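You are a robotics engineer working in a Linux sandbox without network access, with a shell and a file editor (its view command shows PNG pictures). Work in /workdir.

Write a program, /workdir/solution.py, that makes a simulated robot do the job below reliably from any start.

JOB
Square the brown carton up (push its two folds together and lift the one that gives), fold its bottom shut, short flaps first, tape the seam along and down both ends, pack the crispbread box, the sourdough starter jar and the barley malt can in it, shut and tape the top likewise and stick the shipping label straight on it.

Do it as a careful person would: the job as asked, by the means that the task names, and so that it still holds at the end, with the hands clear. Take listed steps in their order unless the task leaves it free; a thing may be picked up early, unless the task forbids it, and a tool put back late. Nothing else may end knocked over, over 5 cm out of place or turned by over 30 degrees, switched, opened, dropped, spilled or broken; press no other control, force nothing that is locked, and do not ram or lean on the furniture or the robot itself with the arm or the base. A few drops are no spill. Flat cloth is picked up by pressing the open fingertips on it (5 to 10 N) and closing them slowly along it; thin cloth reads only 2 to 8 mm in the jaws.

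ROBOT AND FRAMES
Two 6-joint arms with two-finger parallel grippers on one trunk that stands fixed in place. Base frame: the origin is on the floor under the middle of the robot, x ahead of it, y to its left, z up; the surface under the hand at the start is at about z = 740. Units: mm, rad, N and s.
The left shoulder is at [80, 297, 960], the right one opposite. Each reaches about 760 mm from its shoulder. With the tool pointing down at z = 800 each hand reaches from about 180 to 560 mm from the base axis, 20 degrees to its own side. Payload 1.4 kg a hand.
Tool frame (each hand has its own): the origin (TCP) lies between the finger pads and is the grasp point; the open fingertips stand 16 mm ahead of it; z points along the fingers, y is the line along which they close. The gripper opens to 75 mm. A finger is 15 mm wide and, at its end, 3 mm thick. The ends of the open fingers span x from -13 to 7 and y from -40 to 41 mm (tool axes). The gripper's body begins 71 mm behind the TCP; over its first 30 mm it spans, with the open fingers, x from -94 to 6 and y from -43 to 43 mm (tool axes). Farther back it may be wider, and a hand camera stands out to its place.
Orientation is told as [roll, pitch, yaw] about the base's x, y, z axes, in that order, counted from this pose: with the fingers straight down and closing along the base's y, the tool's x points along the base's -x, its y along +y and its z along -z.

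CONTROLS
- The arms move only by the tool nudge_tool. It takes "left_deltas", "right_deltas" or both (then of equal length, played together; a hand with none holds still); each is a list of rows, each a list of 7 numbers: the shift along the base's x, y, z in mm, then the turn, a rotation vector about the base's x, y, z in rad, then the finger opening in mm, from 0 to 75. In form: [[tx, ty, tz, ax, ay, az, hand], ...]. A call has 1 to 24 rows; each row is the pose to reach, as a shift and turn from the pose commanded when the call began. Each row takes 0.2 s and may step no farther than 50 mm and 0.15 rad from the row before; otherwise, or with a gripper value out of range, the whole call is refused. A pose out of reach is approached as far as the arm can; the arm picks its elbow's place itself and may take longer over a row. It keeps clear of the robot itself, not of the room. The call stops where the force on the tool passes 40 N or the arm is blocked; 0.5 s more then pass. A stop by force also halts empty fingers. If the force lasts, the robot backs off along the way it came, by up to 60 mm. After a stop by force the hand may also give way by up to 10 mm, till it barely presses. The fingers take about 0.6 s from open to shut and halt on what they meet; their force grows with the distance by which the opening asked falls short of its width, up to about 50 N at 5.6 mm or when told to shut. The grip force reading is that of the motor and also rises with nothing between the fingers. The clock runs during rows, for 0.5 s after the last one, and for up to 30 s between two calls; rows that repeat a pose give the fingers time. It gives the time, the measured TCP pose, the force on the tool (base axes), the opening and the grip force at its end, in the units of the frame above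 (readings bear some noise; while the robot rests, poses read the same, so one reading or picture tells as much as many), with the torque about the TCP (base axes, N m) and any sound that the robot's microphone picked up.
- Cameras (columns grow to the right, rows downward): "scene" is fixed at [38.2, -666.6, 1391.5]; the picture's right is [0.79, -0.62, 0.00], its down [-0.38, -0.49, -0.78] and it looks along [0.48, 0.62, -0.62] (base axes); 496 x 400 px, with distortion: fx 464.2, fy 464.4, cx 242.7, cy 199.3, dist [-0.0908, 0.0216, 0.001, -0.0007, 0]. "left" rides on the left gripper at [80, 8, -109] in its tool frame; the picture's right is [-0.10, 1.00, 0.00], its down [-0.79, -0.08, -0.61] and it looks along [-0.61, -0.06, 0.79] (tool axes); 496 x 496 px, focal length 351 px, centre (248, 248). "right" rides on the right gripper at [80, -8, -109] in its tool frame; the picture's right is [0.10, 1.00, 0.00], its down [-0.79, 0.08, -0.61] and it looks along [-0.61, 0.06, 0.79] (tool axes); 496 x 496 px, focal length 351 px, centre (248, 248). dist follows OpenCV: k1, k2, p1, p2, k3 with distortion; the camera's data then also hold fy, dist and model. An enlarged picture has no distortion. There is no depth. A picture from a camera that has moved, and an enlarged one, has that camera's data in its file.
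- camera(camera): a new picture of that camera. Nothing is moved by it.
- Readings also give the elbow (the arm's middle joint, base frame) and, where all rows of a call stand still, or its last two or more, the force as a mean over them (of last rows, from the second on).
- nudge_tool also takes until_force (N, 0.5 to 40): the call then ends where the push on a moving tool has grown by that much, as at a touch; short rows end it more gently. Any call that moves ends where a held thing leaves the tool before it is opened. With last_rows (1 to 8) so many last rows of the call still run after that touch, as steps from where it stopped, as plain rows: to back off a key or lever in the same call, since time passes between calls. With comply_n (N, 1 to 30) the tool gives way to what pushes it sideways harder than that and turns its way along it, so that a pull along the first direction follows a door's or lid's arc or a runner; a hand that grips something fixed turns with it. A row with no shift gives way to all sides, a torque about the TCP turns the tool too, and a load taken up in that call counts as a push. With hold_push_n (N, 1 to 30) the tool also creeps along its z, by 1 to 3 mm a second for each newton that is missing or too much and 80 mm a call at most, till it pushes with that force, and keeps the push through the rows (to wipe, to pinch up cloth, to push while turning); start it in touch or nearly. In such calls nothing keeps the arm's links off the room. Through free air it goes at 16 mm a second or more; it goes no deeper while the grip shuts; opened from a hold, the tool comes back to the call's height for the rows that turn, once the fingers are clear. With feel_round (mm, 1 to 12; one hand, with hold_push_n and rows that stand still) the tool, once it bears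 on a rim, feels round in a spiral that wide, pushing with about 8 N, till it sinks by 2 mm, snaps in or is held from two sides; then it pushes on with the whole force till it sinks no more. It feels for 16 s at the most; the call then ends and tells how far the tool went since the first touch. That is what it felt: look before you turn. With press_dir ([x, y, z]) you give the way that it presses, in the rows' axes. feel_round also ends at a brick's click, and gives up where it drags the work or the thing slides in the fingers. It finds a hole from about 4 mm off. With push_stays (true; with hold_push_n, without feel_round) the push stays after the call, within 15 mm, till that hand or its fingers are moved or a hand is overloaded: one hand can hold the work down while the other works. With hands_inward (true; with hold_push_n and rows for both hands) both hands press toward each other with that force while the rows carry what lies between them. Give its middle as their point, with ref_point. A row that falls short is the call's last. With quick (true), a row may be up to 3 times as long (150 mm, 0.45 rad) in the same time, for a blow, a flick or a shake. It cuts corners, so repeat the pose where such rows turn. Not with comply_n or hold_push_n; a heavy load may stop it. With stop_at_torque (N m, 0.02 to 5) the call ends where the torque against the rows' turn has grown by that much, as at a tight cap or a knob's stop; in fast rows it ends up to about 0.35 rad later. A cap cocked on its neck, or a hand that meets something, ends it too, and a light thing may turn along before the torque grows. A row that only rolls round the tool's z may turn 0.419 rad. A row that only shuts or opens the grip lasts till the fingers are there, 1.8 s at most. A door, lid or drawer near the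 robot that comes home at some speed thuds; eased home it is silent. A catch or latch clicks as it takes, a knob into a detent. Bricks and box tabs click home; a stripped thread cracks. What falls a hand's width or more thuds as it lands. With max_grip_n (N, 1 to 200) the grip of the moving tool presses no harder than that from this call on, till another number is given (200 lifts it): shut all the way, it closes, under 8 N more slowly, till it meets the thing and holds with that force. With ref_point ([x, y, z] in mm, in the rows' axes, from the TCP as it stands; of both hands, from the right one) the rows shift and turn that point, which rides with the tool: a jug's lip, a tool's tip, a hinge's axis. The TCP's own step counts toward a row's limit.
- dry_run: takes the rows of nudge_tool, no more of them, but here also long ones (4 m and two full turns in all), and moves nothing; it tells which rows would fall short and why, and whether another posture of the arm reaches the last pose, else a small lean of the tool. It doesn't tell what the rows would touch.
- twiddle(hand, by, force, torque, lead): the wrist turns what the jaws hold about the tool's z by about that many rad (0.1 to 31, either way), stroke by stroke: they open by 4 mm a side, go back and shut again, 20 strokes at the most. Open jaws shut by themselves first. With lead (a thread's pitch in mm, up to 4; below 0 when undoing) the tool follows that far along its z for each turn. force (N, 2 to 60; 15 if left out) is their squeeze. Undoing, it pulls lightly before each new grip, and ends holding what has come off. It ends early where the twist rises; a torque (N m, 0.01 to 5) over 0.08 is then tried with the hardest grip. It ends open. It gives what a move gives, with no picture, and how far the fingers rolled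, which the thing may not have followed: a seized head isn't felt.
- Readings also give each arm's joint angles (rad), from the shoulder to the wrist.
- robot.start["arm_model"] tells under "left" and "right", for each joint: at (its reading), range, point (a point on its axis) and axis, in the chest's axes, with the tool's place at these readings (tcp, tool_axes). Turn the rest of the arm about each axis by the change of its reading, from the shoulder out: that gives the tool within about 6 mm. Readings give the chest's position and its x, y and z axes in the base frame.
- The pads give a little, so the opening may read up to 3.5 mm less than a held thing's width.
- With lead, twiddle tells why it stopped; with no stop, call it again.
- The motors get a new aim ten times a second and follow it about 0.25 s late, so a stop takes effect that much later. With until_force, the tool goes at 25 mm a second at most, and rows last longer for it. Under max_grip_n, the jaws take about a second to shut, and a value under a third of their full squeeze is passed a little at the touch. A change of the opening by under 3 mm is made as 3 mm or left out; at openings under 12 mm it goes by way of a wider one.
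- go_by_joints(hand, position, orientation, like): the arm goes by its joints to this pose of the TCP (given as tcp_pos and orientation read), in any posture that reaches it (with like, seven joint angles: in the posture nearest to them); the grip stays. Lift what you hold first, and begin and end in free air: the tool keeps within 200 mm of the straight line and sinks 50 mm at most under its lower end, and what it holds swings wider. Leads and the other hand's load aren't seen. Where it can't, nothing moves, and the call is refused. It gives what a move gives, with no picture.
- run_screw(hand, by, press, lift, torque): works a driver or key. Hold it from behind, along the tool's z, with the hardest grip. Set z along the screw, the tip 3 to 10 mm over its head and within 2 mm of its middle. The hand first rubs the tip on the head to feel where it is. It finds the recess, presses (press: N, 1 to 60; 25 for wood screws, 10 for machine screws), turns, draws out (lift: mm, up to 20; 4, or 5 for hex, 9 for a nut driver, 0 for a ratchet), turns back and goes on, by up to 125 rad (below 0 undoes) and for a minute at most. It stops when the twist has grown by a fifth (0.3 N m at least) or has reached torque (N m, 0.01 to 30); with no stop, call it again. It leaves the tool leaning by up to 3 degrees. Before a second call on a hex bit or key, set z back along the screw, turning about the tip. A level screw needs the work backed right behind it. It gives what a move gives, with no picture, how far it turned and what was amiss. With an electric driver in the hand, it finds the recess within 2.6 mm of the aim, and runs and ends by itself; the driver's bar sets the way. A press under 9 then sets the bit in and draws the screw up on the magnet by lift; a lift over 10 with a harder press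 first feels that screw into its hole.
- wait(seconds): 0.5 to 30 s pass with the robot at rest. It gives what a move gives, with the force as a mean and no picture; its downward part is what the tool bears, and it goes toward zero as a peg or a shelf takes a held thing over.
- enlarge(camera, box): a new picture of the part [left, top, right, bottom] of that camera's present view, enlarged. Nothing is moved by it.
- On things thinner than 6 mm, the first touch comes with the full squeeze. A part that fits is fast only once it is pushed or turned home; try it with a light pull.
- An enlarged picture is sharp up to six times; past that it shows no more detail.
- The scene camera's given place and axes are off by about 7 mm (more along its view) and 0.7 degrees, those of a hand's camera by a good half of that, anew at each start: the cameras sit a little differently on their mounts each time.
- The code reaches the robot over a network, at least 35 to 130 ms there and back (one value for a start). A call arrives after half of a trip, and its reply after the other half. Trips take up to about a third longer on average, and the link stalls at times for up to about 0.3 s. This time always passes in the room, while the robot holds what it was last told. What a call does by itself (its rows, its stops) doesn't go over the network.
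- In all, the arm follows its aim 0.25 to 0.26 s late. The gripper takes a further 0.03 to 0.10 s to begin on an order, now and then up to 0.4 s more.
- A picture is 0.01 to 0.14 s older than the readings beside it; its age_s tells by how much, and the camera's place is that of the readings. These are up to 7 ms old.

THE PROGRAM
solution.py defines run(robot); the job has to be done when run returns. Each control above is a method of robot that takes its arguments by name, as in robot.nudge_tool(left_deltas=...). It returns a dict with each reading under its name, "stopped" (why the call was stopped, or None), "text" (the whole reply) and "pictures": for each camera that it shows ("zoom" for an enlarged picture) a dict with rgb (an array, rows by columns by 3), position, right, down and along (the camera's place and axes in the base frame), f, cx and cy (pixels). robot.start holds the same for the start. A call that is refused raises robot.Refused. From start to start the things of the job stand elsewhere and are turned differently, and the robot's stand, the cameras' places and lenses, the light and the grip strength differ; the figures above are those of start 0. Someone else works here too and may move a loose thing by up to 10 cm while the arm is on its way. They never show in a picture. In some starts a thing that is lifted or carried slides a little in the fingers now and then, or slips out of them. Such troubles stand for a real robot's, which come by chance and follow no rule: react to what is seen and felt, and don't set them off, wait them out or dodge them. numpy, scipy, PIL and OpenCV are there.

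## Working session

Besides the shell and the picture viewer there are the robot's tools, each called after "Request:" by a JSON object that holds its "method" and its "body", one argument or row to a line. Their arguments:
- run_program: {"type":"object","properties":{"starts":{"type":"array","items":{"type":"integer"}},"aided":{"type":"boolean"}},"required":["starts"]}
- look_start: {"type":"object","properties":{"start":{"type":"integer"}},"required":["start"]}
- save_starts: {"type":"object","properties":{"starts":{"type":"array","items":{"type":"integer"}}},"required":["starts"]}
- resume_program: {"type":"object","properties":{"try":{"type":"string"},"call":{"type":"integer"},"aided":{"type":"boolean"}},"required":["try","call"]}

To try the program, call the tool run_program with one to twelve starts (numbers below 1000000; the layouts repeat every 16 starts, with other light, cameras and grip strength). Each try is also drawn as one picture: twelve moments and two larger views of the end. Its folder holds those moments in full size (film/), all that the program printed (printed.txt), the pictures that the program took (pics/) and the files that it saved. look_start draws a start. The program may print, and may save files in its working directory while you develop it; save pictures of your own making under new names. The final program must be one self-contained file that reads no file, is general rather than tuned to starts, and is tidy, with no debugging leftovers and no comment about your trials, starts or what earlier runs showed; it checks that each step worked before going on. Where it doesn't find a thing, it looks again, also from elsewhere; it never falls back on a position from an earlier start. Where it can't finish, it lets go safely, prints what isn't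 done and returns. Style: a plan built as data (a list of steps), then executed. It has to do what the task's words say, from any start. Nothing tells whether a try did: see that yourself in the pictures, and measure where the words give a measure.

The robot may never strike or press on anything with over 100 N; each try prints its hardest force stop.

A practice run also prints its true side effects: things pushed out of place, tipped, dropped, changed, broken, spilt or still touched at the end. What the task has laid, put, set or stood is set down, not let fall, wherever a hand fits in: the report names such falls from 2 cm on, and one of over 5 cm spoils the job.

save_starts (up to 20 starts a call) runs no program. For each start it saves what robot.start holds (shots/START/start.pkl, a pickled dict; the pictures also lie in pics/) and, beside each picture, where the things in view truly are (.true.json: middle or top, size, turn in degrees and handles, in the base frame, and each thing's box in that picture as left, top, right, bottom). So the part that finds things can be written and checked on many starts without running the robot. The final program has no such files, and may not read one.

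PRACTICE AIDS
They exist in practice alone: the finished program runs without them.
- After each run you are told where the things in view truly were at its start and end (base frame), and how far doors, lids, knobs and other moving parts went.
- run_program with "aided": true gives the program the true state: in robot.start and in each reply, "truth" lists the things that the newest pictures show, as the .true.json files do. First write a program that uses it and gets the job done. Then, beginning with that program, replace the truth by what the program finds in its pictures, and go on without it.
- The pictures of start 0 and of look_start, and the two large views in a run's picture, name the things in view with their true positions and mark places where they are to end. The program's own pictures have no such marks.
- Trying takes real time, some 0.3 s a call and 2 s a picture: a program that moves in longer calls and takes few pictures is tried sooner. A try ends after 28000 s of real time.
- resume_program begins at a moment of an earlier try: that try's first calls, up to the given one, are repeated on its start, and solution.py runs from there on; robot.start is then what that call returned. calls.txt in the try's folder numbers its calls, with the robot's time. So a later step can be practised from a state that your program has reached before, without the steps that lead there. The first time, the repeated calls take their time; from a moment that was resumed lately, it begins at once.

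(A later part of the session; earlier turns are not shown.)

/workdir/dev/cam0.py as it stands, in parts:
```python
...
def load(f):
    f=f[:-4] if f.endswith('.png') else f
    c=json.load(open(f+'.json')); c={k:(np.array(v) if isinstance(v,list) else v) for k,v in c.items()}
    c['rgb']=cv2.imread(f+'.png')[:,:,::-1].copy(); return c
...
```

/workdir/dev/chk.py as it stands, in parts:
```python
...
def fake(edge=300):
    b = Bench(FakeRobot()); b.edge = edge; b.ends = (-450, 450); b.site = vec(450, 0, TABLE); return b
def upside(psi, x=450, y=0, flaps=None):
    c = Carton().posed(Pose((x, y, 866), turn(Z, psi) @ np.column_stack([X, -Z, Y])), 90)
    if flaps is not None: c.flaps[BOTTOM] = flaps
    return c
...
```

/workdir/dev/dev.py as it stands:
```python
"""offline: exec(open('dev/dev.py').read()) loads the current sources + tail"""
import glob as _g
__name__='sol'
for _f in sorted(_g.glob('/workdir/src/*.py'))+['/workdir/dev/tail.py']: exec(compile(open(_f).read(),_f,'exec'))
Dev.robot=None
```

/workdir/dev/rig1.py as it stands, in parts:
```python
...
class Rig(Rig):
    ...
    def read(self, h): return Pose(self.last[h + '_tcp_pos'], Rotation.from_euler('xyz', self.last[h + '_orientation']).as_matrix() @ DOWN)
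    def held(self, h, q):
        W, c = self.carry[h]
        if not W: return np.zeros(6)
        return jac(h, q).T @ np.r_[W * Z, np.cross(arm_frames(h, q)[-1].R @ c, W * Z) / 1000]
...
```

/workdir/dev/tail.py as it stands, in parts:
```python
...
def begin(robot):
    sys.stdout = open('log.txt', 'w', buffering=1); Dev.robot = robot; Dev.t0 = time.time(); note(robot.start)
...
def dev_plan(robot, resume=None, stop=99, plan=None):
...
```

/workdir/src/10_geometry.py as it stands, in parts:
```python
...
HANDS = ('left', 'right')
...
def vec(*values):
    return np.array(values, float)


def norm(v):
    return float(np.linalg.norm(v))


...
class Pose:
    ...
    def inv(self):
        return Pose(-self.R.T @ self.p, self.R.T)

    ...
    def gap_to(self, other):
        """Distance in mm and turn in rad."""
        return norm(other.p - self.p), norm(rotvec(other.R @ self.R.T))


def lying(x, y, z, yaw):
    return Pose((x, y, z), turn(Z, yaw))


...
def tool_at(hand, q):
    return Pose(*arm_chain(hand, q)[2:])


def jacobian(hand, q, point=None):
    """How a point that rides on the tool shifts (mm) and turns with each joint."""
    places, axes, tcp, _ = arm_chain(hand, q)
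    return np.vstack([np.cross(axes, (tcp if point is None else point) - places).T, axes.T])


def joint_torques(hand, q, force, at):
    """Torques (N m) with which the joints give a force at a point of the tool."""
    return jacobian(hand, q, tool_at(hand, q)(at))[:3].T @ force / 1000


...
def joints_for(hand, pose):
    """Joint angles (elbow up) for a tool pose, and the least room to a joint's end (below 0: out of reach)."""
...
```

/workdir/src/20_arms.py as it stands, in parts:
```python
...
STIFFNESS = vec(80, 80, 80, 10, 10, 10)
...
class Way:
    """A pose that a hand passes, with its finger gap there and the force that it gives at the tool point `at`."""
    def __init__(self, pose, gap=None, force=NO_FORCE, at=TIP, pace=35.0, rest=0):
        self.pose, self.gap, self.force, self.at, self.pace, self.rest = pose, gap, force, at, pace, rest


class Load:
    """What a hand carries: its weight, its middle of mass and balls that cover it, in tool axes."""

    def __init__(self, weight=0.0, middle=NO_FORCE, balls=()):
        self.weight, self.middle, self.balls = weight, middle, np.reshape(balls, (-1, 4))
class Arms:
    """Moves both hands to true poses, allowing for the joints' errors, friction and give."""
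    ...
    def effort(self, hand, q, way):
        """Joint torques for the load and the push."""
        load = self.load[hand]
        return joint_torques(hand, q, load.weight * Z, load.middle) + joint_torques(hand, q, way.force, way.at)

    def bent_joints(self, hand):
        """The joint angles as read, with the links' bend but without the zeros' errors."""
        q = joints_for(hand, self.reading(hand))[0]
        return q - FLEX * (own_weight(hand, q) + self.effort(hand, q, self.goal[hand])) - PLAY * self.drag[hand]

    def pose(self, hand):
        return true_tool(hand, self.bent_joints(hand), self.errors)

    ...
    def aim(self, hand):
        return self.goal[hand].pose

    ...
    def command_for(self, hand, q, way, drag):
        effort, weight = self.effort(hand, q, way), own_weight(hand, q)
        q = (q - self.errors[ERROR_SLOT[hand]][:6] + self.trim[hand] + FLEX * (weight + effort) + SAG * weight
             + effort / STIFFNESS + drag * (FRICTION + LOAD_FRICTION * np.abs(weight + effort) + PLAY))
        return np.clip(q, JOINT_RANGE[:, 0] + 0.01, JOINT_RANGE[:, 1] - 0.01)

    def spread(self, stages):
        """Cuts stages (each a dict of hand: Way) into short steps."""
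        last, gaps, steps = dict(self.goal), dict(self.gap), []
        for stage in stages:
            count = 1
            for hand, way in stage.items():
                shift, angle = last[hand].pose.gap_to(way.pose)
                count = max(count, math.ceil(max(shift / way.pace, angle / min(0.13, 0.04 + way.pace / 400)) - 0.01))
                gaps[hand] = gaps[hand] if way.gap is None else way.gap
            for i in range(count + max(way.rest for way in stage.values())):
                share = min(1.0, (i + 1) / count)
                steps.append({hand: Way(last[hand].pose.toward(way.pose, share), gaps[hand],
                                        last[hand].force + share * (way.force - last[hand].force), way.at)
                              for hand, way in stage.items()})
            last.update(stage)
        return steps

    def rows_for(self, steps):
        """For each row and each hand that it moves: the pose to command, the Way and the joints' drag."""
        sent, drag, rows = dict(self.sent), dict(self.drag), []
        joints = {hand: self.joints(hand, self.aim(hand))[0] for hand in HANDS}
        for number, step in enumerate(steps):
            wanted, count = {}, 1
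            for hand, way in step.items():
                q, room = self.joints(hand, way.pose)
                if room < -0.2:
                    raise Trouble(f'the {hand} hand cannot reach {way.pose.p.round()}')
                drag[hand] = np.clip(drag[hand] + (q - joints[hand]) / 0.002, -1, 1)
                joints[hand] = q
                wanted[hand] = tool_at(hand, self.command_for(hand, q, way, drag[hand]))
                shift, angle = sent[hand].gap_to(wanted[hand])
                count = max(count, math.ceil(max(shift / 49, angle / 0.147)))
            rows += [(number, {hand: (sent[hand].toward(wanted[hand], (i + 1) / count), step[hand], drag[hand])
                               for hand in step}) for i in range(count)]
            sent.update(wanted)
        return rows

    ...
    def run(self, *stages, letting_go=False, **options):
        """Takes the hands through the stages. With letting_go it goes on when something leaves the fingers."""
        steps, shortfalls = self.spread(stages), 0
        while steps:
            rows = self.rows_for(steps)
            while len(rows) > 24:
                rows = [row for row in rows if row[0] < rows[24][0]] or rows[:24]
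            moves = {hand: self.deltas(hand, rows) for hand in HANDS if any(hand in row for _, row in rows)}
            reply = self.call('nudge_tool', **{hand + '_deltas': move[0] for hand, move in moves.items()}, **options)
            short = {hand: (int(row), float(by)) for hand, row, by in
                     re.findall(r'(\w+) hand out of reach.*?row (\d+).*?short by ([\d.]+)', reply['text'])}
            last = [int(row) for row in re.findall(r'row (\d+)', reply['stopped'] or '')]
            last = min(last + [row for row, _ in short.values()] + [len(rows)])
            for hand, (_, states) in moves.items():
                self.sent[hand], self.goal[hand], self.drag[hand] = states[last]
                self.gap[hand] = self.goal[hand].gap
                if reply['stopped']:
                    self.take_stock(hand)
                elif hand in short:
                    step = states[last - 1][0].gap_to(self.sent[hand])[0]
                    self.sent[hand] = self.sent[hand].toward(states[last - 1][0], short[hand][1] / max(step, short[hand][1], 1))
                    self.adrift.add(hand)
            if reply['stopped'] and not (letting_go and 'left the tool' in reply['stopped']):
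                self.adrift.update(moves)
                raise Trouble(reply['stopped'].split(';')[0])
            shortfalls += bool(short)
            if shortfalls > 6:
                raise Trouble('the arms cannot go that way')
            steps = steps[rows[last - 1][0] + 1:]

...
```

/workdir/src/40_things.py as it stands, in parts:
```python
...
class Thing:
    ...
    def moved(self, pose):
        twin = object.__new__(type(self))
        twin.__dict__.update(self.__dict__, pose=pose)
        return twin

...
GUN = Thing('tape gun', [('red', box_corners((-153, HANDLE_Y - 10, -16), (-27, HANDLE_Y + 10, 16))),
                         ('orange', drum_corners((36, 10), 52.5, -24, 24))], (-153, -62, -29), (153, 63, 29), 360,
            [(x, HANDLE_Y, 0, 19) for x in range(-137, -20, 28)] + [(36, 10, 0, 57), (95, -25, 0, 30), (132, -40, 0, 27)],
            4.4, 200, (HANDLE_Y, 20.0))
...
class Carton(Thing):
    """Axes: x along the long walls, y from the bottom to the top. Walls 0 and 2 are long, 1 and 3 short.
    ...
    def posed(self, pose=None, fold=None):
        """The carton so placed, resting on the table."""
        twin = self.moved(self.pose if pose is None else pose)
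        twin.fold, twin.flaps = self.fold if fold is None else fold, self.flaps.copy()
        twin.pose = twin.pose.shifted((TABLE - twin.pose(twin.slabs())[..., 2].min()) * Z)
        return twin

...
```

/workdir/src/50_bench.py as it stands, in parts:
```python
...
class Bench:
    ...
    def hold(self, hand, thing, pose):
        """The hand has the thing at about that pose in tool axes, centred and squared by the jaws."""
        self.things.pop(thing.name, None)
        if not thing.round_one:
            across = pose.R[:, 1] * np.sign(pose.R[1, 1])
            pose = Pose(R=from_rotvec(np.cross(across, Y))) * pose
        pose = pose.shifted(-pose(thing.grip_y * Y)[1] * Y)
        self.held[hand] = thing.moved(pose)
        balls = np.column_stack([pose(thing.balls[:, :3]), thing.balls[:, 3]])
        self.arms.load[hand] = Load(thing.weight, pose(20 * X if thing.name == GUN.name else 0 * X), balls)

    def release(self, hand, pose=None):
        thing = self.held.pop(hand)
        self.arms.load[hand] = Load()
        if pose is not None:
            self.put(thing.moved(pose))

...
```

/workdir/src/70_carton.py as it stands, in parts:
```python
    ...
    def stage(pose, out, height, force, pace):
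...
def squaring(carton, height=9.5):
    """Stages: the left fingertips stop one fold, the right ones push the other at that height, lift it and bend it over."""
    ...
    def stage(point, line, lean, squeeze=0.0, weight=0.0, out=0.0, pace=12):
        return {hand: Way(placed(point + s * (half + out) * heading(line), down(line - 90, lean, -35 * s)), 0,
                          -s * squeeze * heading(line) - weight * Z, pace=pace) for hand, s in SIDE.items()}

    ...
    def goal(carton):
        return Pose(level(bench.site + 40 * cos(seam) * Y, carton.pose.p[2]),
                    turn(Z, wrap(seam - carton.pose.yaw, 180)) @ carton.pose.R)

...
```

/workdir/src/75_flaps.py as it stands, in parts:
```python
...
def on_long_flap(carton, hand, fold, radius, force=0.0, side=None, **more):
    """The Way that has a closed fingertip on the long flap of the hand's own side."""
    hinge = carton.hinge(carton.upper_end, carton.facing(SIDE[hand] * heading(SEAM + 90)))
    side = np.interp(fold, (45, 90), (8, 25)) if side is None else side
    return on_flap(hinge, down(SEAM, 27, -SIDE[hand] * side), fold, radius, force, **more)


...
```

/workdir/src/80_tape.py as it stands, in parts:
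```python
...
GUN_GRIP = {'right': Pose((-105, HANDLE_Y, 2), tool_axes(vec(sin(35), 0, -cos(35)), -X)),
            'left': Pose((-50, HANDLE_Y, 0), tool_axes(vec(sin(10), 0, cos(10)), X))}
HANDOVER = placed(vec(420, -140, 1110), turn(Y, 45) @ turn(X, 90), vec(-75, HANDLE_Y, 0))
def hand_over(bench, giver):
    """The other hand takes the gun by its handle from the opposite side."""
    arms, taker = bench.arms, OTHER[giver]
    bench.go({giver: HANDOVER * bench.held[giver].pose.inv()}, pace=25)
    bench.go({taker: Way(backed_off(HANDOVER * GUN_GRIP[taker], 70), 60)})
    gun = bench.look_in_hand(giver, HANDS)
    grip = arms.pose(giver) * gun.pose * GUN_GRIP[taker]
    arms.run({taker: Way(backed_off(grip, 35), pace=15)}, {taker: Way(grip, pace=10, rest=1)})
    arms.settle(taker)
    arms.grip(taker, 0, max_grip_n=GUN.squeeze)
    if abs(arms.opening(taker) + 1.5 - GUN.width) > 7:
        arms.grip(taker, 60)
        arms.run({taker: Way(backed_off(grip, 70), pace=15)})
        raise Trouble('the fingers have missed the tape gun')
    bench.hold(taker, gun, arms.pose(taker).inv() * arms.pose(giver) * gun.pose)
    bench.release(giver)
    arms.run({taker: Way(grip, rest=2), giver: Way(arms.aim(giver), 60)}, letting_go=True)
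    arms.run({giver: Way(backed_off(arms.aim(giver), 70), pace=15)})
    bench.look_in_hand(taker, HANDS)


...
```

View /workdir/tmp/a.png

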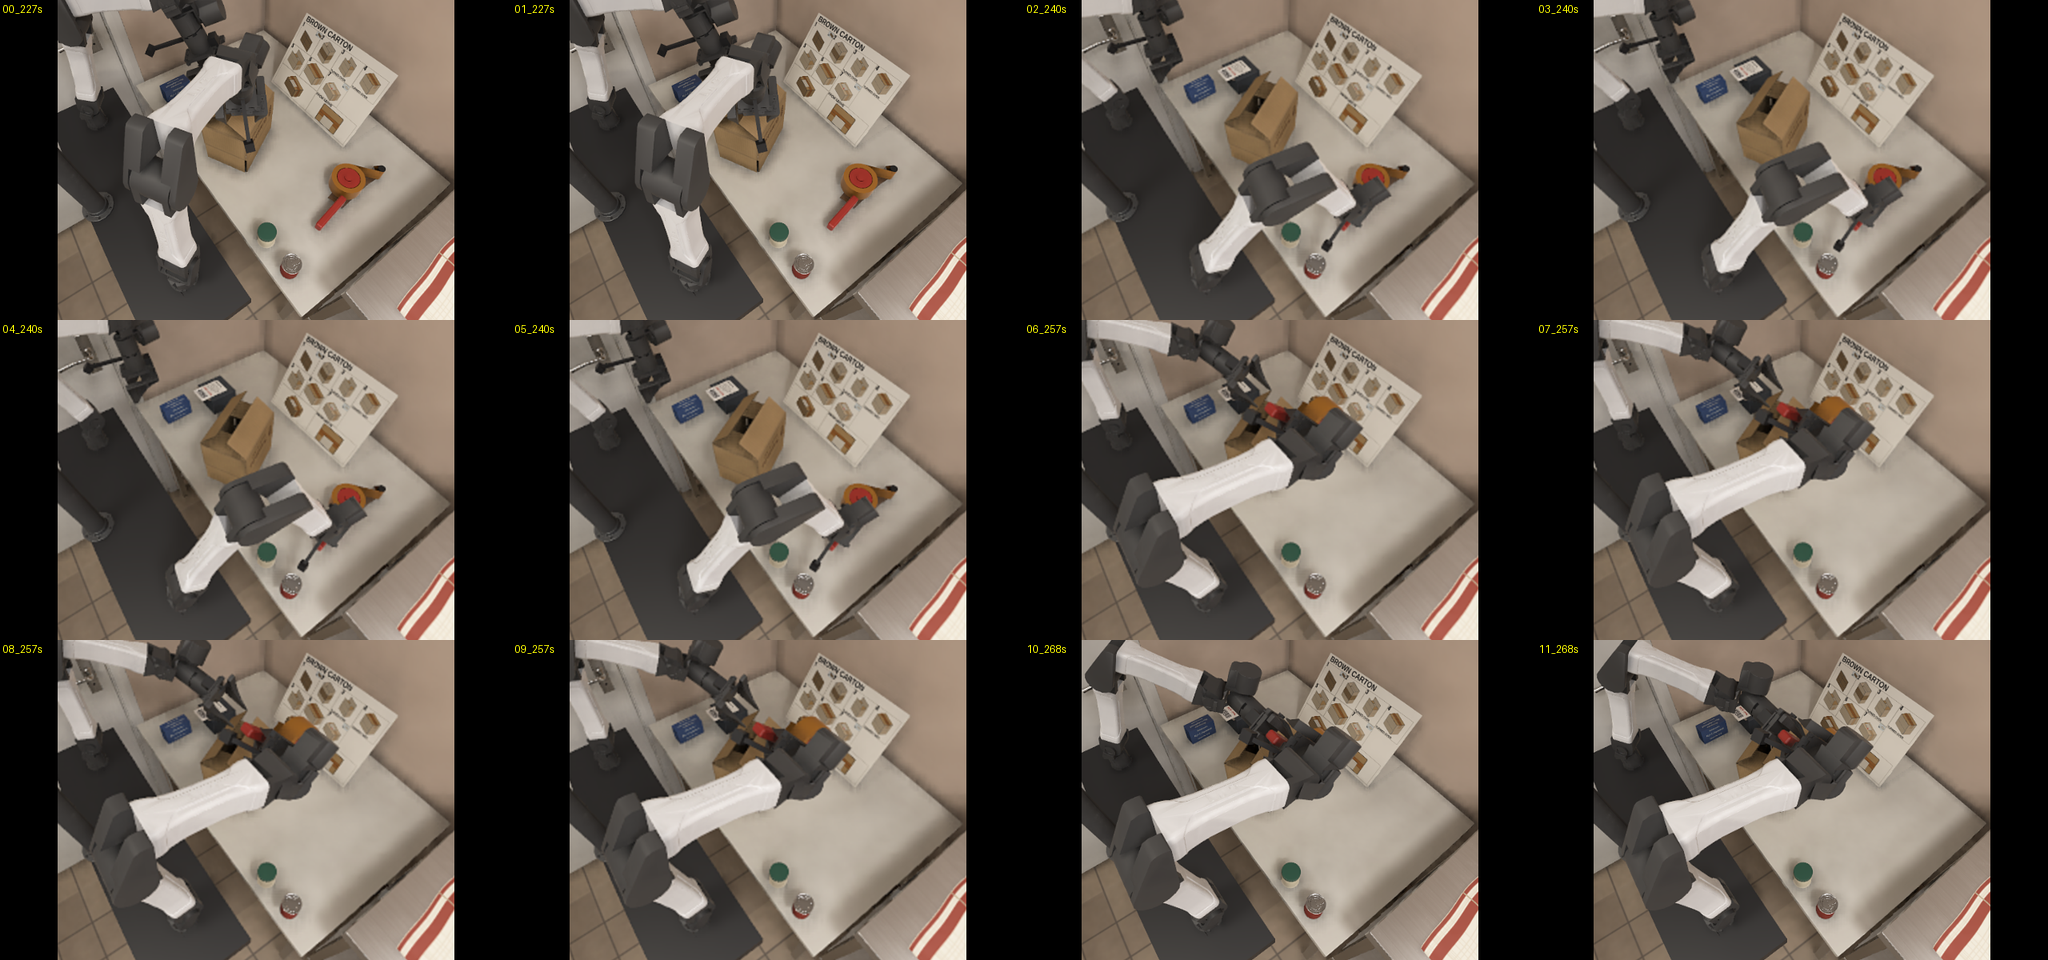

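```bash
cd /workdir; ls runs/053_start4 runs/053_start4/*/ | head -50; tail -4 runs/053_start4/calls.txt | cut -c1-900; cat > /tmp/t.py <<'E'
exec(open('/workdir/dev/chk.py').read())
for h in HANDS:
    print(h, joints_for(h, HANDOVER*GUN_GRIP[h]))
q=joints_for('left', HANDOVER*GUN_GRIP['left'])[0]
print(joint_torques('left',q,4.4*Z,GUN_GRIP['left'].inv()(20*X)))
E
python3 /tmp/t.py
```

```text
runs/053_start4:
calls.txt
film
film.png
log.txt
pics
printed.txt
see140.jpg
see144.jpg
see151.jpg
solution.py
step8.pkl

runs/053_start4/film/:
00_227s.png
01_227s.png
02_240s.png
03_240s.png
04_240s.png
05_240s.png
06_257s.png
07_257s.png
08_257s.png
09_257s.png
10_268s.png
11_268s.png

runs/053_start4/pics/:
170_zoom.json
170_zoom.png
174_right.json
174_right.png
175_zoom.json
175_zoom.png
180_right.json
180_right.png
187_left.json
187_left.png
188_right.json
188_right.png
153 263.6 s nudge_tool
154 264.6 s nudge_tool
155 266.1 s nudge_tool
156 268.0 s nudge_tool
left (array([ 0.7,  0.4,  1.7, -0.3,  0.8, -0.9]), np.float64(0.8112948989795385))
right (array([-0. , -0.1,  1.9,  0.6,  0.6,  1.6]), np.float64(0.5027542298144547))
[ 0.  -2.6 -2.2 -1.1 -0.  -0.4]
```

```bash
cd /workdir; cat > /tmp/t.py <<'E'
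exec(open('/workdir/dev/chk.py').read())
b=fake(); a=b.arms
def off(h,w,load=None):
    a.load[h]=load or Load()
    q=joints_for(h,w.pose)[0]; c=a.command_for(h,q,w,np.zeros(6)); a.load[h]=Load(); c0=a.command_for(h,q,Way(w.pose),np.zeros(6))
    P,P0=tool_at(h,c),tool_at(h,c0); print(h,'dq',(c-c0).round(2).tolist(),'dp',P.p-P0.p,'%.0f %.2f'%P.gap_to(P0))
for h in HANDS: off(h,Way(HANDOVER*GUN_GRIP[h]),Load(4.4,GUN_GRIP[h].inv()(20*X)))
c=Carton().posed(lying(450,0,745,-90))
st=squaring(c)
for h in HANDS: off(h,st[5][h])
c=upside(32,450,34)
off('right',on_long_flap(c,'right',91,50,16)); off('left',on_long_flap(c,'left',91,50,13))
E
python3 /tmp/t.py; grep -h -B3 -A3 blocked runs/0[0-4]*/log.txt | cut -c1-200 | head -60
```

```text
left dq [0.0, -0.04, -0.03, -0.12, -0.0, -0.04] dp [ 1.  -0.4 61.3] 61 0.22
right dq [0.0, -0.02, -0.03, -0.09, -0.06, -0.02] dp [-3.1  3.  30.3] 31 0.17
left dq [0.11, 0.0, -0.0, -0.03, -0.36, 0.08] dp [-23.  -87.5  39.9] 99 0.38
right dq [0.11, -0.01, -0.01, -0.06, -0.39, 0.09] dp [-21.   91.4  50.5] 107 0.42
right dq [-0.0, 0.1, 0.07, 0.11, 0.13, -0.03] dp [-29.3 -41.2 -77.4] 92 0.30
left dq [-0.0, 0.07, 0.06, 0.18, -0.0, -0.02] dp [-54.6  36.6 -65.6] 93 0.32
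[102]  r tip=[589.1 -191.8 743.2] e=[0.7 0.5 1.1] eR=[0.3 -0.1 -0.2] F=[2.4 -1.1 5.6] gap=0.0
[104]  l tip=[423.4 166.8 803.9] e=[-0.1 -6.1 1.7] eR=[-2.2 -0.0 -0.4] F=[-0.7 -1.1 -2.4] gap=0.0
[104]  r tip=[426.5 -226.6 802.6] e=[2.8 6.3 0.4] eR=[1.9 -0.7 0.7] F=[-0.3 1.4 -3.7] gap=0.0
  [105] >> stopped in row 9 (left hand): the arm was blocked (arm near the other arm); the commanded pose is now the measured one
   ~~~~~~~~~~^^^^^^^^^^^^^^^^^^^^^
  File "solution.py", line 1383, in lay_ready
    if lies_ready(bench.inspect(), bench.flat_site):
--
         ~~~~^^^^^^^^^^^^^^^^^^^^
  File "solution.py", line 443, in run
    raise Trouble(reply['stopped'].split(';')[0])
<run_path>.Trouble: stopped in row 9 (left hand): the arm was blocked (arm near the other arm)

--
[57]  r tip=[440.5 -183.0 757.5] e=[-1.1 0.2 0.5] eR=[0.3 0.3 -0.2] F=[1.2 -0.6 2.1] gap=39.9
[58]  l tip=[442.5 190.7 743.8] e=[-2.3 2.2 1.9] eR=[0.4 0.6 0.4] F=[-8.4 4.9 8.2] gap=0.0
[59]  l tip=[442.5 190.6 743.6] e=[-2.3 2.1 1.8] eR=[0.2 0.6 0.4] F=[-10.9 5.8 10.9] gap=0.0
  [60] >> stopped in row 16 (left hand): the arm was blocked (hand on something outside); the commanded pose is now the measured one
[60]  l tip=[444.9 186.3 745.3] e=[0.0 0.0 0.0] eR=[0.0 0.0 0.0] F=[0.3 3.8 2.0] gap=0.0
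[60]  r tip=[439.8 -162.2 761.3] e=[0.0 0.0 0.0] eR=[0.0 0.0 0.0] F=[0.7 -2.3 -0.1] gap=40.2
Traceback (most recent call last):
--
         ~~~~^^^^^^^^^^^^^^^^^^^^
  File "solution.py", line 443, in run
    raise Trouble(reply['stopped'].split(';')[0])
<run_path>.Trouble: stopped in row 16 (left hand): the arm was blocked (hand on something outside)

--
[62]  r tip=[438.9 -161.8 755.2] e=[-2.8 -2.1 -3.5] eR=[-1.9 0.3 0.5] F=[1.9 -26.3 -2.5] gap=42.3
26 left [112.    0.5] [ 121.   24.   -2.  -92. -413.  103.]
26 right [130.4   0.5] [ 131.  -43.  -18. -114. -433.  118.]
  [63] >> stopped in row 6 (right hand): the arm was blocked (hand on something outside); the commanded pose is now the measured one
[63]  l tip=[443.7 187.4 745.2] e=[0.0 0.0 0.0] eR=[0.0 0.0 0.0] F=[0.6 2.7 1.2] gap=0.0
[63]  r tip=[440.2 -160.9 756.5] e=[0.0 0.0 0.0] eR=[0.0 0.0 0.0] F=[-0.6 -2.0 -0.5] gap=40.2
Traceback (most recent call last):
--
         ~~~~^^^^^^^^^^^^^^^^^^^^
  File "solution.py", line 443, in run
    raise Trouble(reply['stopped'].split(';')[0])
<run_path>.Trouble: stopped in row 6 (right hand): the arm was blocked (hand on something outside)
```

```bash
cd /workdir; cat > dev/exp.py <<'E'
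def run(robot):
    begin(robot)
    def go(**k):
        r = robot.nudge_tool(**k); print('---', k.keys()); print('\n'.join(l for l in r['text'].split('\n') if not l.startswith(('truth','chest')) and 'elbow' not in l)[:1500])
    print(robot.start['text'][:900])
    go(right_deltas=[[0,0,0,0,0,0,60]]*3)
    go(left_deltas=[[0,0,0,0,0,0,0]]*2)
    for k in range(3): go(left_deltas=[[0,0,10,0,0,0,0],[0,0,20,0,0,0,0]])
E
dev/build
```

```text
1884 lines
```

Request:
{"method": "resume_program", "body": {
  "try": "053_start4",
  "call": 155,
  "aided": true
}}

```text
start 4: the program ran to its end; ended at 271 s after 5 calls; force stops 0; side effects: pk gun is still touched; picture: runs/054_start4/film.png
truly, at the start (base frame, mm): crispbread box middle [374.0, 374.0, 773.0], turned -178.0 degrees; brown carton inside top [400.0, 75.0, 818.0], turned -90.0 degrees; sourdough starter jar middle [333.0, -216.0, 776.0], turned -179.0 degrees; barley malt can middle [304.0, -420.0, 775.0], turned 76.0 degrees; shipping label middle [520.0, 345.0, 815.0], turned -90.0 degrees; brown carton back bottom flap middle [356.0, -75.0, 751.0], turned to 0.0 degrees (shut 90.0, open 0.0); brown carton front bottom flap middle [356.0, 75.0, 742.0], turned to 0.0 degrees (shut 90.0, open 0.0); brown carton back wall middle [445.0, -75.0, 751.0], turned to 178.0 degrees (shut 90.0, open 0.0); brown carton left bottom flap middle [360.0, 110.0, 748.0], turned to 0.0 degrees (shut 90.0, open 0.0); brown carton left wall middle [445.0, 110.0, 748.0], turned to 2.0 degrees (shut 90.0, open 0.0); brown carton back top flap middle [534.0, -75.0, 751.0], turned to 0.0 degrees (shut 90.0, open 0.0); brown carton left top flap middle [530.0, 110.0, 748.0], turned to 0.0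 degrees (shut 90.0, open 0.0); brown carton front top flap middle [534.0, 75.0, 742.0], turned to 0.0 degrees (shut 90.0, open 0.0); label feeder middle [546.0, 345.0, 777.0], turned -90.0 degrees; bakery door lever middle [139.0, 586.0, 1021.0], turned to -0.0 degrees (shut 0.0, open 40.0)
truly, at the end (base frame, mm): brown carton middle [414.0, 101.0, 866.0], turned -150.0 degrees; crispbread box middle [374.0, 374.0, 773.0], turned -178.0 degrees; sourdough starter jar middle [304.0, -312.0, 776.0], turned -179.0 degrees; barley malt can middle [304.0, -420.0, 775.0], turned 76.0 degrees; shipping label middle [520.0, 345.0, 815.0], turned -90.0 degrees; red tape gun middle [473.0, -129.0, 1055.0], turned 8.0 degrees; brown carton back bottom flap middle [470.0, -9.0, 940.0], turned to 53.1 degrees (shut 90.0, open 0.0); brown carton right bottom flap middle [386.0, -6.0, 913.0], turned to 90.7 degrees (shut 90.0, open 0.0); brown carton back wall middle [485.0, -36.0, 866.0], turned to 92.6 degrees (shut 90.0, open 0.0); brown carton front bottom flap middle [428.0, 76.0, 943.0], turned to 47.5 degrees (shut 90.0, open 0.0); brown carton right wall middle [353.0, -24.0, 866.0], turned to 87.4 degrees (shut 90.0, open 0.0); brown carton left bottom flap middle [512.0, 71.0, 913.0], turned to 90.7 degrees (shut 90.0, open 0.0); brown carton back top flap middle [485.0, -35.0, 778.0], turned to 0.8 degrees (shut 90.0, open 0.0); brown carton left wall middle [546.0, 89.0, 866.0], turned to 87.4 degrees (shut 90.0, open 0.0); brown carton front top flap middle [414.0, 100.0, 778.0], turned to 1.1 degrees (shut 90.0, open 0.0); brown carton left top flap middle [545.0, 88.0, 782.0], turned to 1.2 degrees (shut 90.0, open 0.0)
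truly, parts that move: brown carton back bottom flap turns from 90 (shut) to 0 (open) degrees: 0 at the start, 0 to 53.1 on the way, 53.1 at the end; brown carton front bottom flap turns from 90 (shut) to 0 (open) degrees: 0 at the start, 0 to 47.5 on the way, 47.5 at the end; brown carton back wall turns from 90 (shut) to 0 (open) degrees: 178 at the start, 92.6 to 178 on the way, 92.6 at the end; brown carton left bottom flap turns from 90 (shut) to 0 (open) degrees: 0 at the start, 0 to 90.7 on the way, 90.7 at the end; brown carton left wall turns from 90 (shut) to 0 (open) degrees: 2 at the start, 2 to 87.4 on the way, 87.4 at the end; brown carton back top flap turns from 90 (shut) to 0 (open) degrees: 0 at the start, 0 to 0.8 on the way, 0.8 at the end; brown carton left top flap turns from 90 (shut) to 0 (open) degrees: 0 at the start, 0 to 1.2 on the way, 1.2 at the end; brown carton front top flap turns from 90 (shut) to 0 (open) degrees: 0 at the start, 0 to 1.1 on the way, 1.1 at the end
```

```bash
cd /workdir; dev/l | grep -v 'joint angles\|orientation\|torque\|chest'
```

```text
#### 054_start4
clock: 266.1
left_tcp_pos: [432.9, -146.4, 1109.0]
left_wrist_force: [0.2, 0.6, 3.4]
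left_mean force: [-0.12, 0.74, 2.72]
left_finger_gap: 21.9
left_gripper_force: 52.6
left_elbow: [138.9, 227.1, 1209.1]
right_tcp_pos: [408.6, -138.7, 1125.7]
right_wrist_force: [4.1, -1.3, -6.4]
right_mean force: [3.5, -1.29, -5.01]
right_finger_gap: 21.9
right_gripper_force: 52.2
right_elbow: [60.9, -300.0, 1222.9]
left joints allow a turn about the tool's z of: [1.047, -2.967]
--- dict_keys(['right_deltas'])
clock: 267.4
left_tcp_pos: [431.5, -143.8, 1082.3]
left_wrist_force: [-0.6, 0.5, 0.3]
left_mean force: [0.0, 0.83, 0.62]
left_finger_gap: 21.9
left_gripper_force: 52.6
right_tcp_pos: [404.1, -136.6, 1136.4]
right_wrist_force: [0.2, -0.8, -4.0]
right_mean force: [0.77, -0.06, -4.2]
right_finger_gap: 60.0
right_gripper_force: 1.4
right joints allow a turn about the tool's z of: [0.349, -3.84]
--- dict_keys(['left_deltas'])
clock: 268.4
left_tcp_pos: [431.7, -143.8, 1082.1]
left_wrist_force: [-0.6, 1.2, 0.5]
left_mean force: [0.04, 0.99, -0.29]
left_finger_gap: 21.9
left_gripper_force: 52.4
right_tcp_pos: [404.1, -136.6, 1136.6]
right_wrist_force: [-0.7, -0.3, -3.4]
right_mean force: [0.37, 0.03, -4.02]
right_finger_gap: 60.0
right_gripper_force: 1.8
left joints allow a turn about the tool's z of: [1.047, -2.967]
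--- dict_keys(['left_deltas'])
clock: 269.4
left_tcp_pos: [431.0, -142.6, 1081.5]
left_wrist_force: [-2.7, 3.2, -3.4]
left_finger_gap: 21.9
left_gripper_force: 52.5
right_tcp_pos: [403.9, -136.5, 1136.8]
right_wrist_force: [0.2, 0.0, -3.7]
right_finger_gap: 60.0
right_gripper_force: 1.5
left joints allow a turn about the tool's z of: [1.047, -2.967]
--- dict_keys(['left_deltas'])
clock: 270.4
left_tcp_pos: [429.2, -140.7, 1083.5]
left_wrist_force: [-3.9, 4.0, -4.9]
left_finger_gap: 21.9
left_gripper_force: 51.7
right_tcp_pos: [402.6, -135.7, 1140.8]
right_wrist_force: [0.0, 0.6, -2.4]
right_finger_gap: 60.0
right_gripper_force: 1.1
left joints allow a turn about the tool's z of: [1.047, -2.967]
--- dict_keys(['left_deltas'])
clock: 271.4
left_tcp_pos: [430.1, -141.1, 1100.7]
left_wrist_force: [-5.1, 3.9, -6.2]
left_finger_gap: 21.9
left_gripper_force: 52.3
right_tcp_pos: [403.1, -135.6, 1142.4]
right_wrist_force: [0.2, 0.4, -2.0]
right_finger_gap: 59.7
right_gripper_force: 0.0
left joints allow a turn about the tool's z of: [1.047, -2.967]
```

```bash
cd /workdir
python3 - <<'E'
import re
p='/workdir/src/20_arms.py'; s=open(p).read()
s=s.replace('''                count = max(count, math.ceil(max(shift / way.pace, angle / min(0.13, 0.04 + way.pace / 400)) - 0.01))
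''','''                push = norm(self.give(hand, way) - self.give(hand, Way(way.pose, None, last[hand].force, last[hand].at)))
                count = max(count, math.ceil(max(shift / way.pace, angle / min(0.13, 0.04 + way.pace / 400), push / 22) - 0.01))
''')
s=s.replace('''                steps.append({hand: Way(last[hand].pose.toward(way.pose, share), gaps[hand],
                                        last[hand].force + share * (way.force - last[hand].force), way.at)
                              for hand, way in stage.items()})
''','''                steps.append({hand: last[hand].toward(way, share, gaps[hand]) for hand, way in stage.items()})
''')
s=s.replace('''        self.pose, self.gap, self.force, self.at, self.pace, self.rest = pose, gap, force, at, pace, rest
''','''        self.pose, self.gap, self.force, self.at, self.pace, self.rest = pose, gap, force, at, pace, rest

    def toward(self, other, share, gap):
        weights = vec((1 - share) * norm(self.force), share * norm(other.force)) + 1e-9
        return Way(self.pose.toward(other.pose, share), gap, self.force + share * (other.force - self.force),
                   weights @ [self.at, other.at] / weights.sum())
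''')
s=s.replace('''    def bent_joints(self, hand):''','''    def give(self, hand, way):
        """How far the command has to lie beyond the pose for the load and the push."""
        q = joints_for(hand, way.pose)[0]
        return jacobian(hand, q)[:3] @ (self.effort(hand, q, way) / STIFFNESS)

    def bent_joints(self, hand):''')
s=s.replace('''            rows = self.rows_for(steps)
''','''            rows = self.rows_for(self.first_of(steps))
''')
s=s.replace('''    def rows_for(self, steps):''','''    def first_of(self, steps):
        """As many steps as one call takes: a push that grows much within a call would count as a blocked arm."""
        before = {hand: self.give(hand, self.goal[hand]) for hand in HANDS}
        for count, step in enumerate(steps[1:24], 1):
            if any(norm(self.give(hand, way) - before[hand]) > 45 for hand, way in step.items()):
                return steps[:count]
        return steps[:24]

    def rows_for(self, steps):''')
open(p,'w').write(s)
p='/workdir/src/50_bench.py'; s=open(p).read()
s=s.replace('''        self.held[hand] = thing.moved(pose)
        balls = np.column_stack([pose(thing.balls[:, :3]), thing.balls[:, 3]])
        self.arms.load[hand] = Load(thing.weight, pose(20 * X if thing.name == GUN.name else 0 * X), balls)
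''','''        middle = pose(20 * X if thing.name == GUN.name else 0 * X)
        if hand not in self.held:
            self.arms.goal[hand] = Way(self.arms.aim(hand), None, -thing.weight * Z, middle)
        self.held[hand] = thing.moved(pose)
        self.arms.load[hand] = Load(thing.weight, middle, np.column_stack([pose(thing.balls[:, :3]), thing.balls[:, 3]]))
''')
s=s.replace('''        thing = self.held.pop(hand)
        self.arms.load[hand] = Load()
''','''        thing, way, load = self.held.pop(hand), self.arms.goal[hand], self.arms.load[hand]
        self.arms.goal[hand] = Way(way.pose, None, way.force + load.weight * Z, load.middle)
        self.arms.load[hand] = Load()
''')
open(p,'w').write(s)
p='/workdir/src/80_tape.py'; s=open(p).read()
s=s.replace('''    arms.run({taker: Way(grip, rest=2), giver: Way(arms.aim(giver), 60)}, letting_go=True)
''','''    arms.run({hand: Way(arms.aim(hand)) for hand in HANDS}, {giver: Way(arms.aim(giver), 60, rest=2)}, letting_go=True)
''')
open(p,'w').write(s)
E
cat > dev/exp.py <<'E'
def run(robot):
    dev_plan(robot, resume=('051_start4',8))
E
dev/build
```

```text
1898 lines
```

Request:
{"method": "resume_program", "body": {
  "try": "051_start4",
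  "call": 135,
  "aided": true
}}

```text
start 4: the program ran to its end; ended at 309 s after 51 calls; force stops 0; side effects: none; picture: runs/055_start4/film.png
truly, at the start (base frame, mm): crispbread box middle [374.0, 374.0, 773.0], turned -178.0 degrees; brown carton inside top [400.0, 75.0, 818.0], turned -90.0 degrees; sourdough starter jar middle [333.0, -216.0, 776.0], turned -179.0 degrees; barley malt can middle [304.0, -420.0, 775.0], turned 76.0 degrees; shipping label middle [520.0, 345.0, 815.0], turned -90.0 degrees; brown carton back bottom flap middle [356.0, -75.0, 751.0], turned to 0.0 degrees (shut 90.0, open 0.0); brown carton front bottom flap middle [356.0, 75.0, 742.0], turned to 0.0 degrees (shut 90.0, open 0.0); brown carton back wall middle [445.0, -75.0, 751.0], turned to 178.0 degrees (shut 90.0, open 0.0); brown carton left bottom flap middle [360.0, 110.0, 748.0], turned to 0.0 degrees (shut 90.0, open 0.0); brown carton left wall middle [445.0, 110.0, 748.0], turned to 2.0 degrees (shut 90.0, open 0.0); brown carton back top flap middle [534.0, -75.0, 751.0], turned to 0.0 degrees (shut 90.0, open 0.0); brown carton left top flap middle [530.0, 110.0, 748.0], turned to 0.0 degrees (shut 90.0, open 0.0); brown carton front top flap middle [534.0, 75.0, 742.0], turned to 0.0 degrees (shut 90.0, open 0.0); label feeder middle [546.0, 345.0, 777.0], turned -90.0 degrees; bakery door lever middle [139.0, 586.0, 1021.0], turned to -0.0 degrees (shut 0.0, open 40.0)
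truly, at the end (base frame, mm): brown carton middle [414.0, 101.0, 866.0], turned -150.0 degrees; crispbread box middle [374.0, 374.0, 773.0], turned -178.0 degrees; sourdough starter jar middle [304.0, -312.0, 776.0], turned -179.0 degrees; barley malt can middle [304.0, -420.0, 775.0], turned 76.0 degrees; shipping label middle [520.0, 345.0, 815.0], turned -90.0 degrees; red tape gun middle [581.0, -337.0, 769.0], turned 8.0 degrees; bakery door lever middle [139.0, 586.0, 1021.0], turned to -0.0 degrees (shut 0.0, open 40.0); brown carton front bottom flap middle [428.0, 76.0, 943.0], turned to 47.5 degrees (shut 90.0, open 0.0); brown carton back top flap middle [485.0, -35.0, 778.0], turned to 0.8 degrees (shut 90.0, open 0.0); brown carton back wall middle [485.0, -36.0, 866.0], turned to 92.6 degrees (shut 90.0, open 0.0); brown carton front top flap middle [414.0, 100.0, 778.0], turned to 1.1 degrees (shut 90.0, open 0.0); brown carton right top flap middle [353.0, -24.0, 782.0], turned to -0.0 degrees (shut 90.0, open 0.0); label feeder middle [546.0, 345.0, 777.0], turned -90.0 degrees; brown carton right bottom flap middle [386.0, -6.0, 913.0], turned to 90.7 degrees (shut 90.0, open 0.0); brown carton right wall middle [353.0, -24.0, 866.0], turned to 87.4 degrees (shut 90.0, open 0.0); brown carton left bottom flap middle [512.0, 71.0, 913.0], turned to 90.7 degrees (shut 90.0, open 0.0)
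truly, parts that move: brown carton back bottom flap turns from 90 (shut) to 0 (open) degrees: 0 at the start, 0 to 53.1 on the way, 53.1 at the end; brown carton front bottom flap turns from 90 (shut) to 0 (open) degrees: 0 at the start, 0 to 47.5 on the way, 47.5 at the end; brown carton back wall turns from 90 (shut) to 0 (open) degrees: 178 at the start, 92.6 to 178 on the way, 92.6 at the end; brown carton left bottom flap turns from 90 (shut) to 0 (open) degrees: 0 at the start, 0 to 90.7 on the way, 90.7 at the end; brown carton left wall turns from 90 (shut) to 0 (open) degrees: 2 at the start, 2 to 87.4 on the way, 87.4 at the end; brown carton back top flap turns from 90 (shut) to 0 (open) degrees: 0 at the start, 0 to 0.8 on the way, 0.8 at the end; brown carton left top flap turns from 90 (shut) to 0 (open) degrees: 0 at the start, 0 to 1.2 on the way, 1.2 at the end; brown carton front top flap turns from 90 (shut) to 0 (open) degrees: 0 at the start, 0 to 1.1 on the way, 1.1 at the end
```

```bash
cd /workdir; dev/l
```

```text
#### 055_start4
== step 8 after call 135 clock 226.7 real 0 fetch the tape gun
[137]  r tip=[387.3 -75.8 1001.8] e=[-3.7 -4.2 -9.0] eR=[-0.7 0.9 0.1] F=[2.2 -0.5 -0.7] gap=60.0
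[140] see tape gun [590.6 -337.9 769.0] yaw 9.9 | err [1.6 -1.9 0.0] yaw 10.0 tilt 0 m=0.56 moved 1
[141]  r tip=[500.9 -372.7 759.9] e=[-0.8 -0.7 0.3] eR=[0.1 0.1 -0.1] F=[-5.5 0.2 2.1] gap=60.0
[142]  r tip=[502.0 -372.8 760.6] e=[0.2 -0.8 0.9] eR=[0.1 -0.2 -0.2] F=[-5.5 -0.3 3.4] gap=21.9
[143]  r tip=[503.4 -374.1 785.7] e=[1.6 -2.0 1.0] eR=[-0.1 -0.6 -0.5] F=[-0.6 -0.8 -7.8] gap=21.9
[144] in right tape gun [590.5 -341.0 789.4] yaw 9.4 | err [-0.5 -2.0 -4.6] yaw 9.0 tilt 0 my tilt 2.4 grip at [-103.2 -18.3 3.2] change [4.7 0.0 3.2] [0.0 2.8 0.0] m=0.75 doubt [1.6 2.0 0.3] gap 21.9
[147]  l tip=[235.3 323.9 949.3] e=[-3.3 -0.1 0.1] eR=[-0.5 0.5 -0.3] F=[3.2 -0.8 0.6] gap=59.7
[151] in right tape gun [483.5 -139.3 1071.7] yaw 0.5 | err [1.5 0.7 0.7] yaw -2.0 tilt 89 my tilt 90.2 grip at [-103.9 -18.3 3.1] change [-0.3 0.0 0.7] [0.0 0.3 0.0] m=0.61 doubt [1.7 1.3 0.3] gap 21.9
[152]  l tip=[435.3 -154.5 1090.1] e=[0.2 1.3 -3.8] eR=[0.3 0.5 0.3] F=[-4.4 5.0 -1.9] gap=59.7
[153]  l tip=[435.8 -155.7 1095.3] e=[0.7 0.2 1.4] eR=[-0.1 -0.6 0.0] F=[-5.4 5.0 -1.3] gap=59.7
[154]  l tip=[435.0 -156.0 1095.2] e=[-0.0 -0.1 1.3] eR=[-0.0 -0.5 -0.3] F=[-4.3 5.5 -0.6] gap=21.9
[156]  l tip=[434.1 -156.8 1096.7] e=[-0.7 -0.9 2.7] eR=[-0.1 -0.5 -0.8] F=[-4.4 5.0 -6.3] gap=21.9
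[156]  r tip=[405.3 -131.7 1125.3] e=[-3.4 0.7 3.9] eR=[0.2 -0.3 0.2] F=[2.0 -0.2 -1.1] gap=59.7
[157]  r tip=[380.2 -187.9 1153.5] e=[1.7 -0.1 1.7] eR=[-0.3 -0.7 -0.6] F=[-3.2 4.0 -3.2] gap=59.7
[159] in left tape gun [483.2 -140.6 1074.9] yaw -0.1 | err [3.2 1.4 -0.1] yaw -4.0 tilt 89 my tilt 90.2 grip at [-50.3 -18.3 0.3] change [0.0 0.0 0.0] [0.0 0.0 0.0] NOT FOUND gap 21.9
== step 9 after call 159 clock 269.6 real 87 put the tape gun back
[160]  l tip=[436.3 -157.7 1092.1] e=[-0.9 -1.1 -0.7] eR=[-0.0 0.2 -0.5] F=[-5.7 3.7 -5.0] gap=21.9
[161]  r tip=[378.7 -187.9 1149.6] e=[0.1 0.1 -1.8] eR=[0.0 0.1 -0.1] F=[-3.1 3.4 -4.4] gap=59.7
[163] in left tape gun [485.2 -141.5 1069.2] yaw -0.5 | err [3.2 1.5 -0.8] yaw -4.0 tilt 88 my tilt 90.0 grip at [-50.3 -18.3 0.3] change [0.0 0.0 0.0] [0.0 0.0 0.0] NOT FOUND gap 21.9
[164]  r tip=[406.0 -133.6 1122.7] e=[-0.6 -2.1 0.0] eR=[0.2 -0.1 -0.2] F=[0.4 -1.6 2.3] gap=59.7
[165]  r tip=[406.6 -131.5 1120.3] e=[-0.0 -0.1 -2.3] eR=[-0.1 0.3 -0.2] F=[-4.9 -0.1 -2.3] gap=59.7
[166]  r tip=[408.5 -131.5 1122.3] e=[2.0 -0.1 -0.1] eR=[-0.1 1.0 -0.2] F=[-2.6 -0.3 -1.3] gap=59.7
[167]  r tip=[409.1 -131.5 1123.3] e=[2.5 -0.1 0.8] eR=[0.0 0.9 -0.3] F=[-1.9 -1.2 -0.5] gap=21.9
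[169]  l tip=[436.8 -157.7 1093.8] e=[-0.3 -1.1 1.0] eR=[-0.3 0.5 -0.7] F=[-3.2 1.7 0.0] gap=59.7
[169]  r tip=[408.4 -130.6 1122.7] e=[2.0 0.8 0.2] eR=[-0.1 0.8 -0.1] F=[-3.9 0.0 -5.0] gap=21.9
[170]  l tip=[428.4 -88.2 1105.4] e=[-0.4 -0.6 4.1] eR=[-0.4 -0.7 -0.1] F=[4.2 -3.3 1.3] gap=59.7
[172] in right tape gun [484.2 -137.7 1070.5] yaw 0.4 | err [2.2 3.3 0.5] yaw -4.0 tilt 88 my tilt 90.4 grip at [-102.0 -18.3 3.7] change [3.3 0.0 -0.1] [0.0 0.5 0.0] m=0.59 doubt [1.7 1.3 0.3] gap 21.9
[177] in right tape gun [589.1 -338.1 800.2] yaw 9.3 | err [-0.9 -1.1 -6.8] yaw 9.0 tilt 3 my tilt 0.4 grip at [-101.8 -18.3 3.8] change [0.0 0.0 -0.3] [-0.0 -0.2 -0.0] m=0.80 doubt [1.6 1.9 0.3] gap 21.9
[178]  r tip=[503.8 -370.9 792.2] e=[0.2 -1.5 0.5] eR=[-0.0 -0.5 0.1] F=[-4.5 1.8 0.5] gap=21.9
[179]  r tip=[500.7 -369.9 770.1] e=[-2.8 -0.4 -1.3] eR=[-0.0 0.5 0.1] F=[0.7 0.1 0.1] gap=21.9
[180]  r tip=[504.4 -370.4 771.5] e=[0.7 -0.9 -0.1] eR=[-0.1 -0.3 -0.2] F=[-4.6 0.2 0.2] gap=21.9
[182]  r tip=[495.3 -370.1 758.6] e=[-8.0 -0.5 -2.6] eR=[-0.0 1.4 -0.7] F=[-2.3 -0.7 6.1] gap=21.9
[183]  r tip=[497.9 -370.7 754.9] e=[-5.5 -1.1 -6.5] eR=[-0.2 0.9 -0.8] F=[-0.5 -0.7 2.4] gap=59.7
[184]  r tip=[476.3 -375.0 808.3] e=[4.0 -0.3 1.8] eR=[-0.4 -1.1 -0.2] F=[5.1 -0.8 -2.2] gap=59.7
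[186] see tape gun [582.1 -339.3 769.0] yaw 8.4 | err [1.1 -2.3 0.0] yaw 8.0 tilt 0 m=0.66 moved 8
== step 10 after call 186 clock 308.7 real 173 END
```

```bash
cd /workdir; rm -f tmp/a.png; dev/see 055 151 159 163
```

```text
(no output)
```

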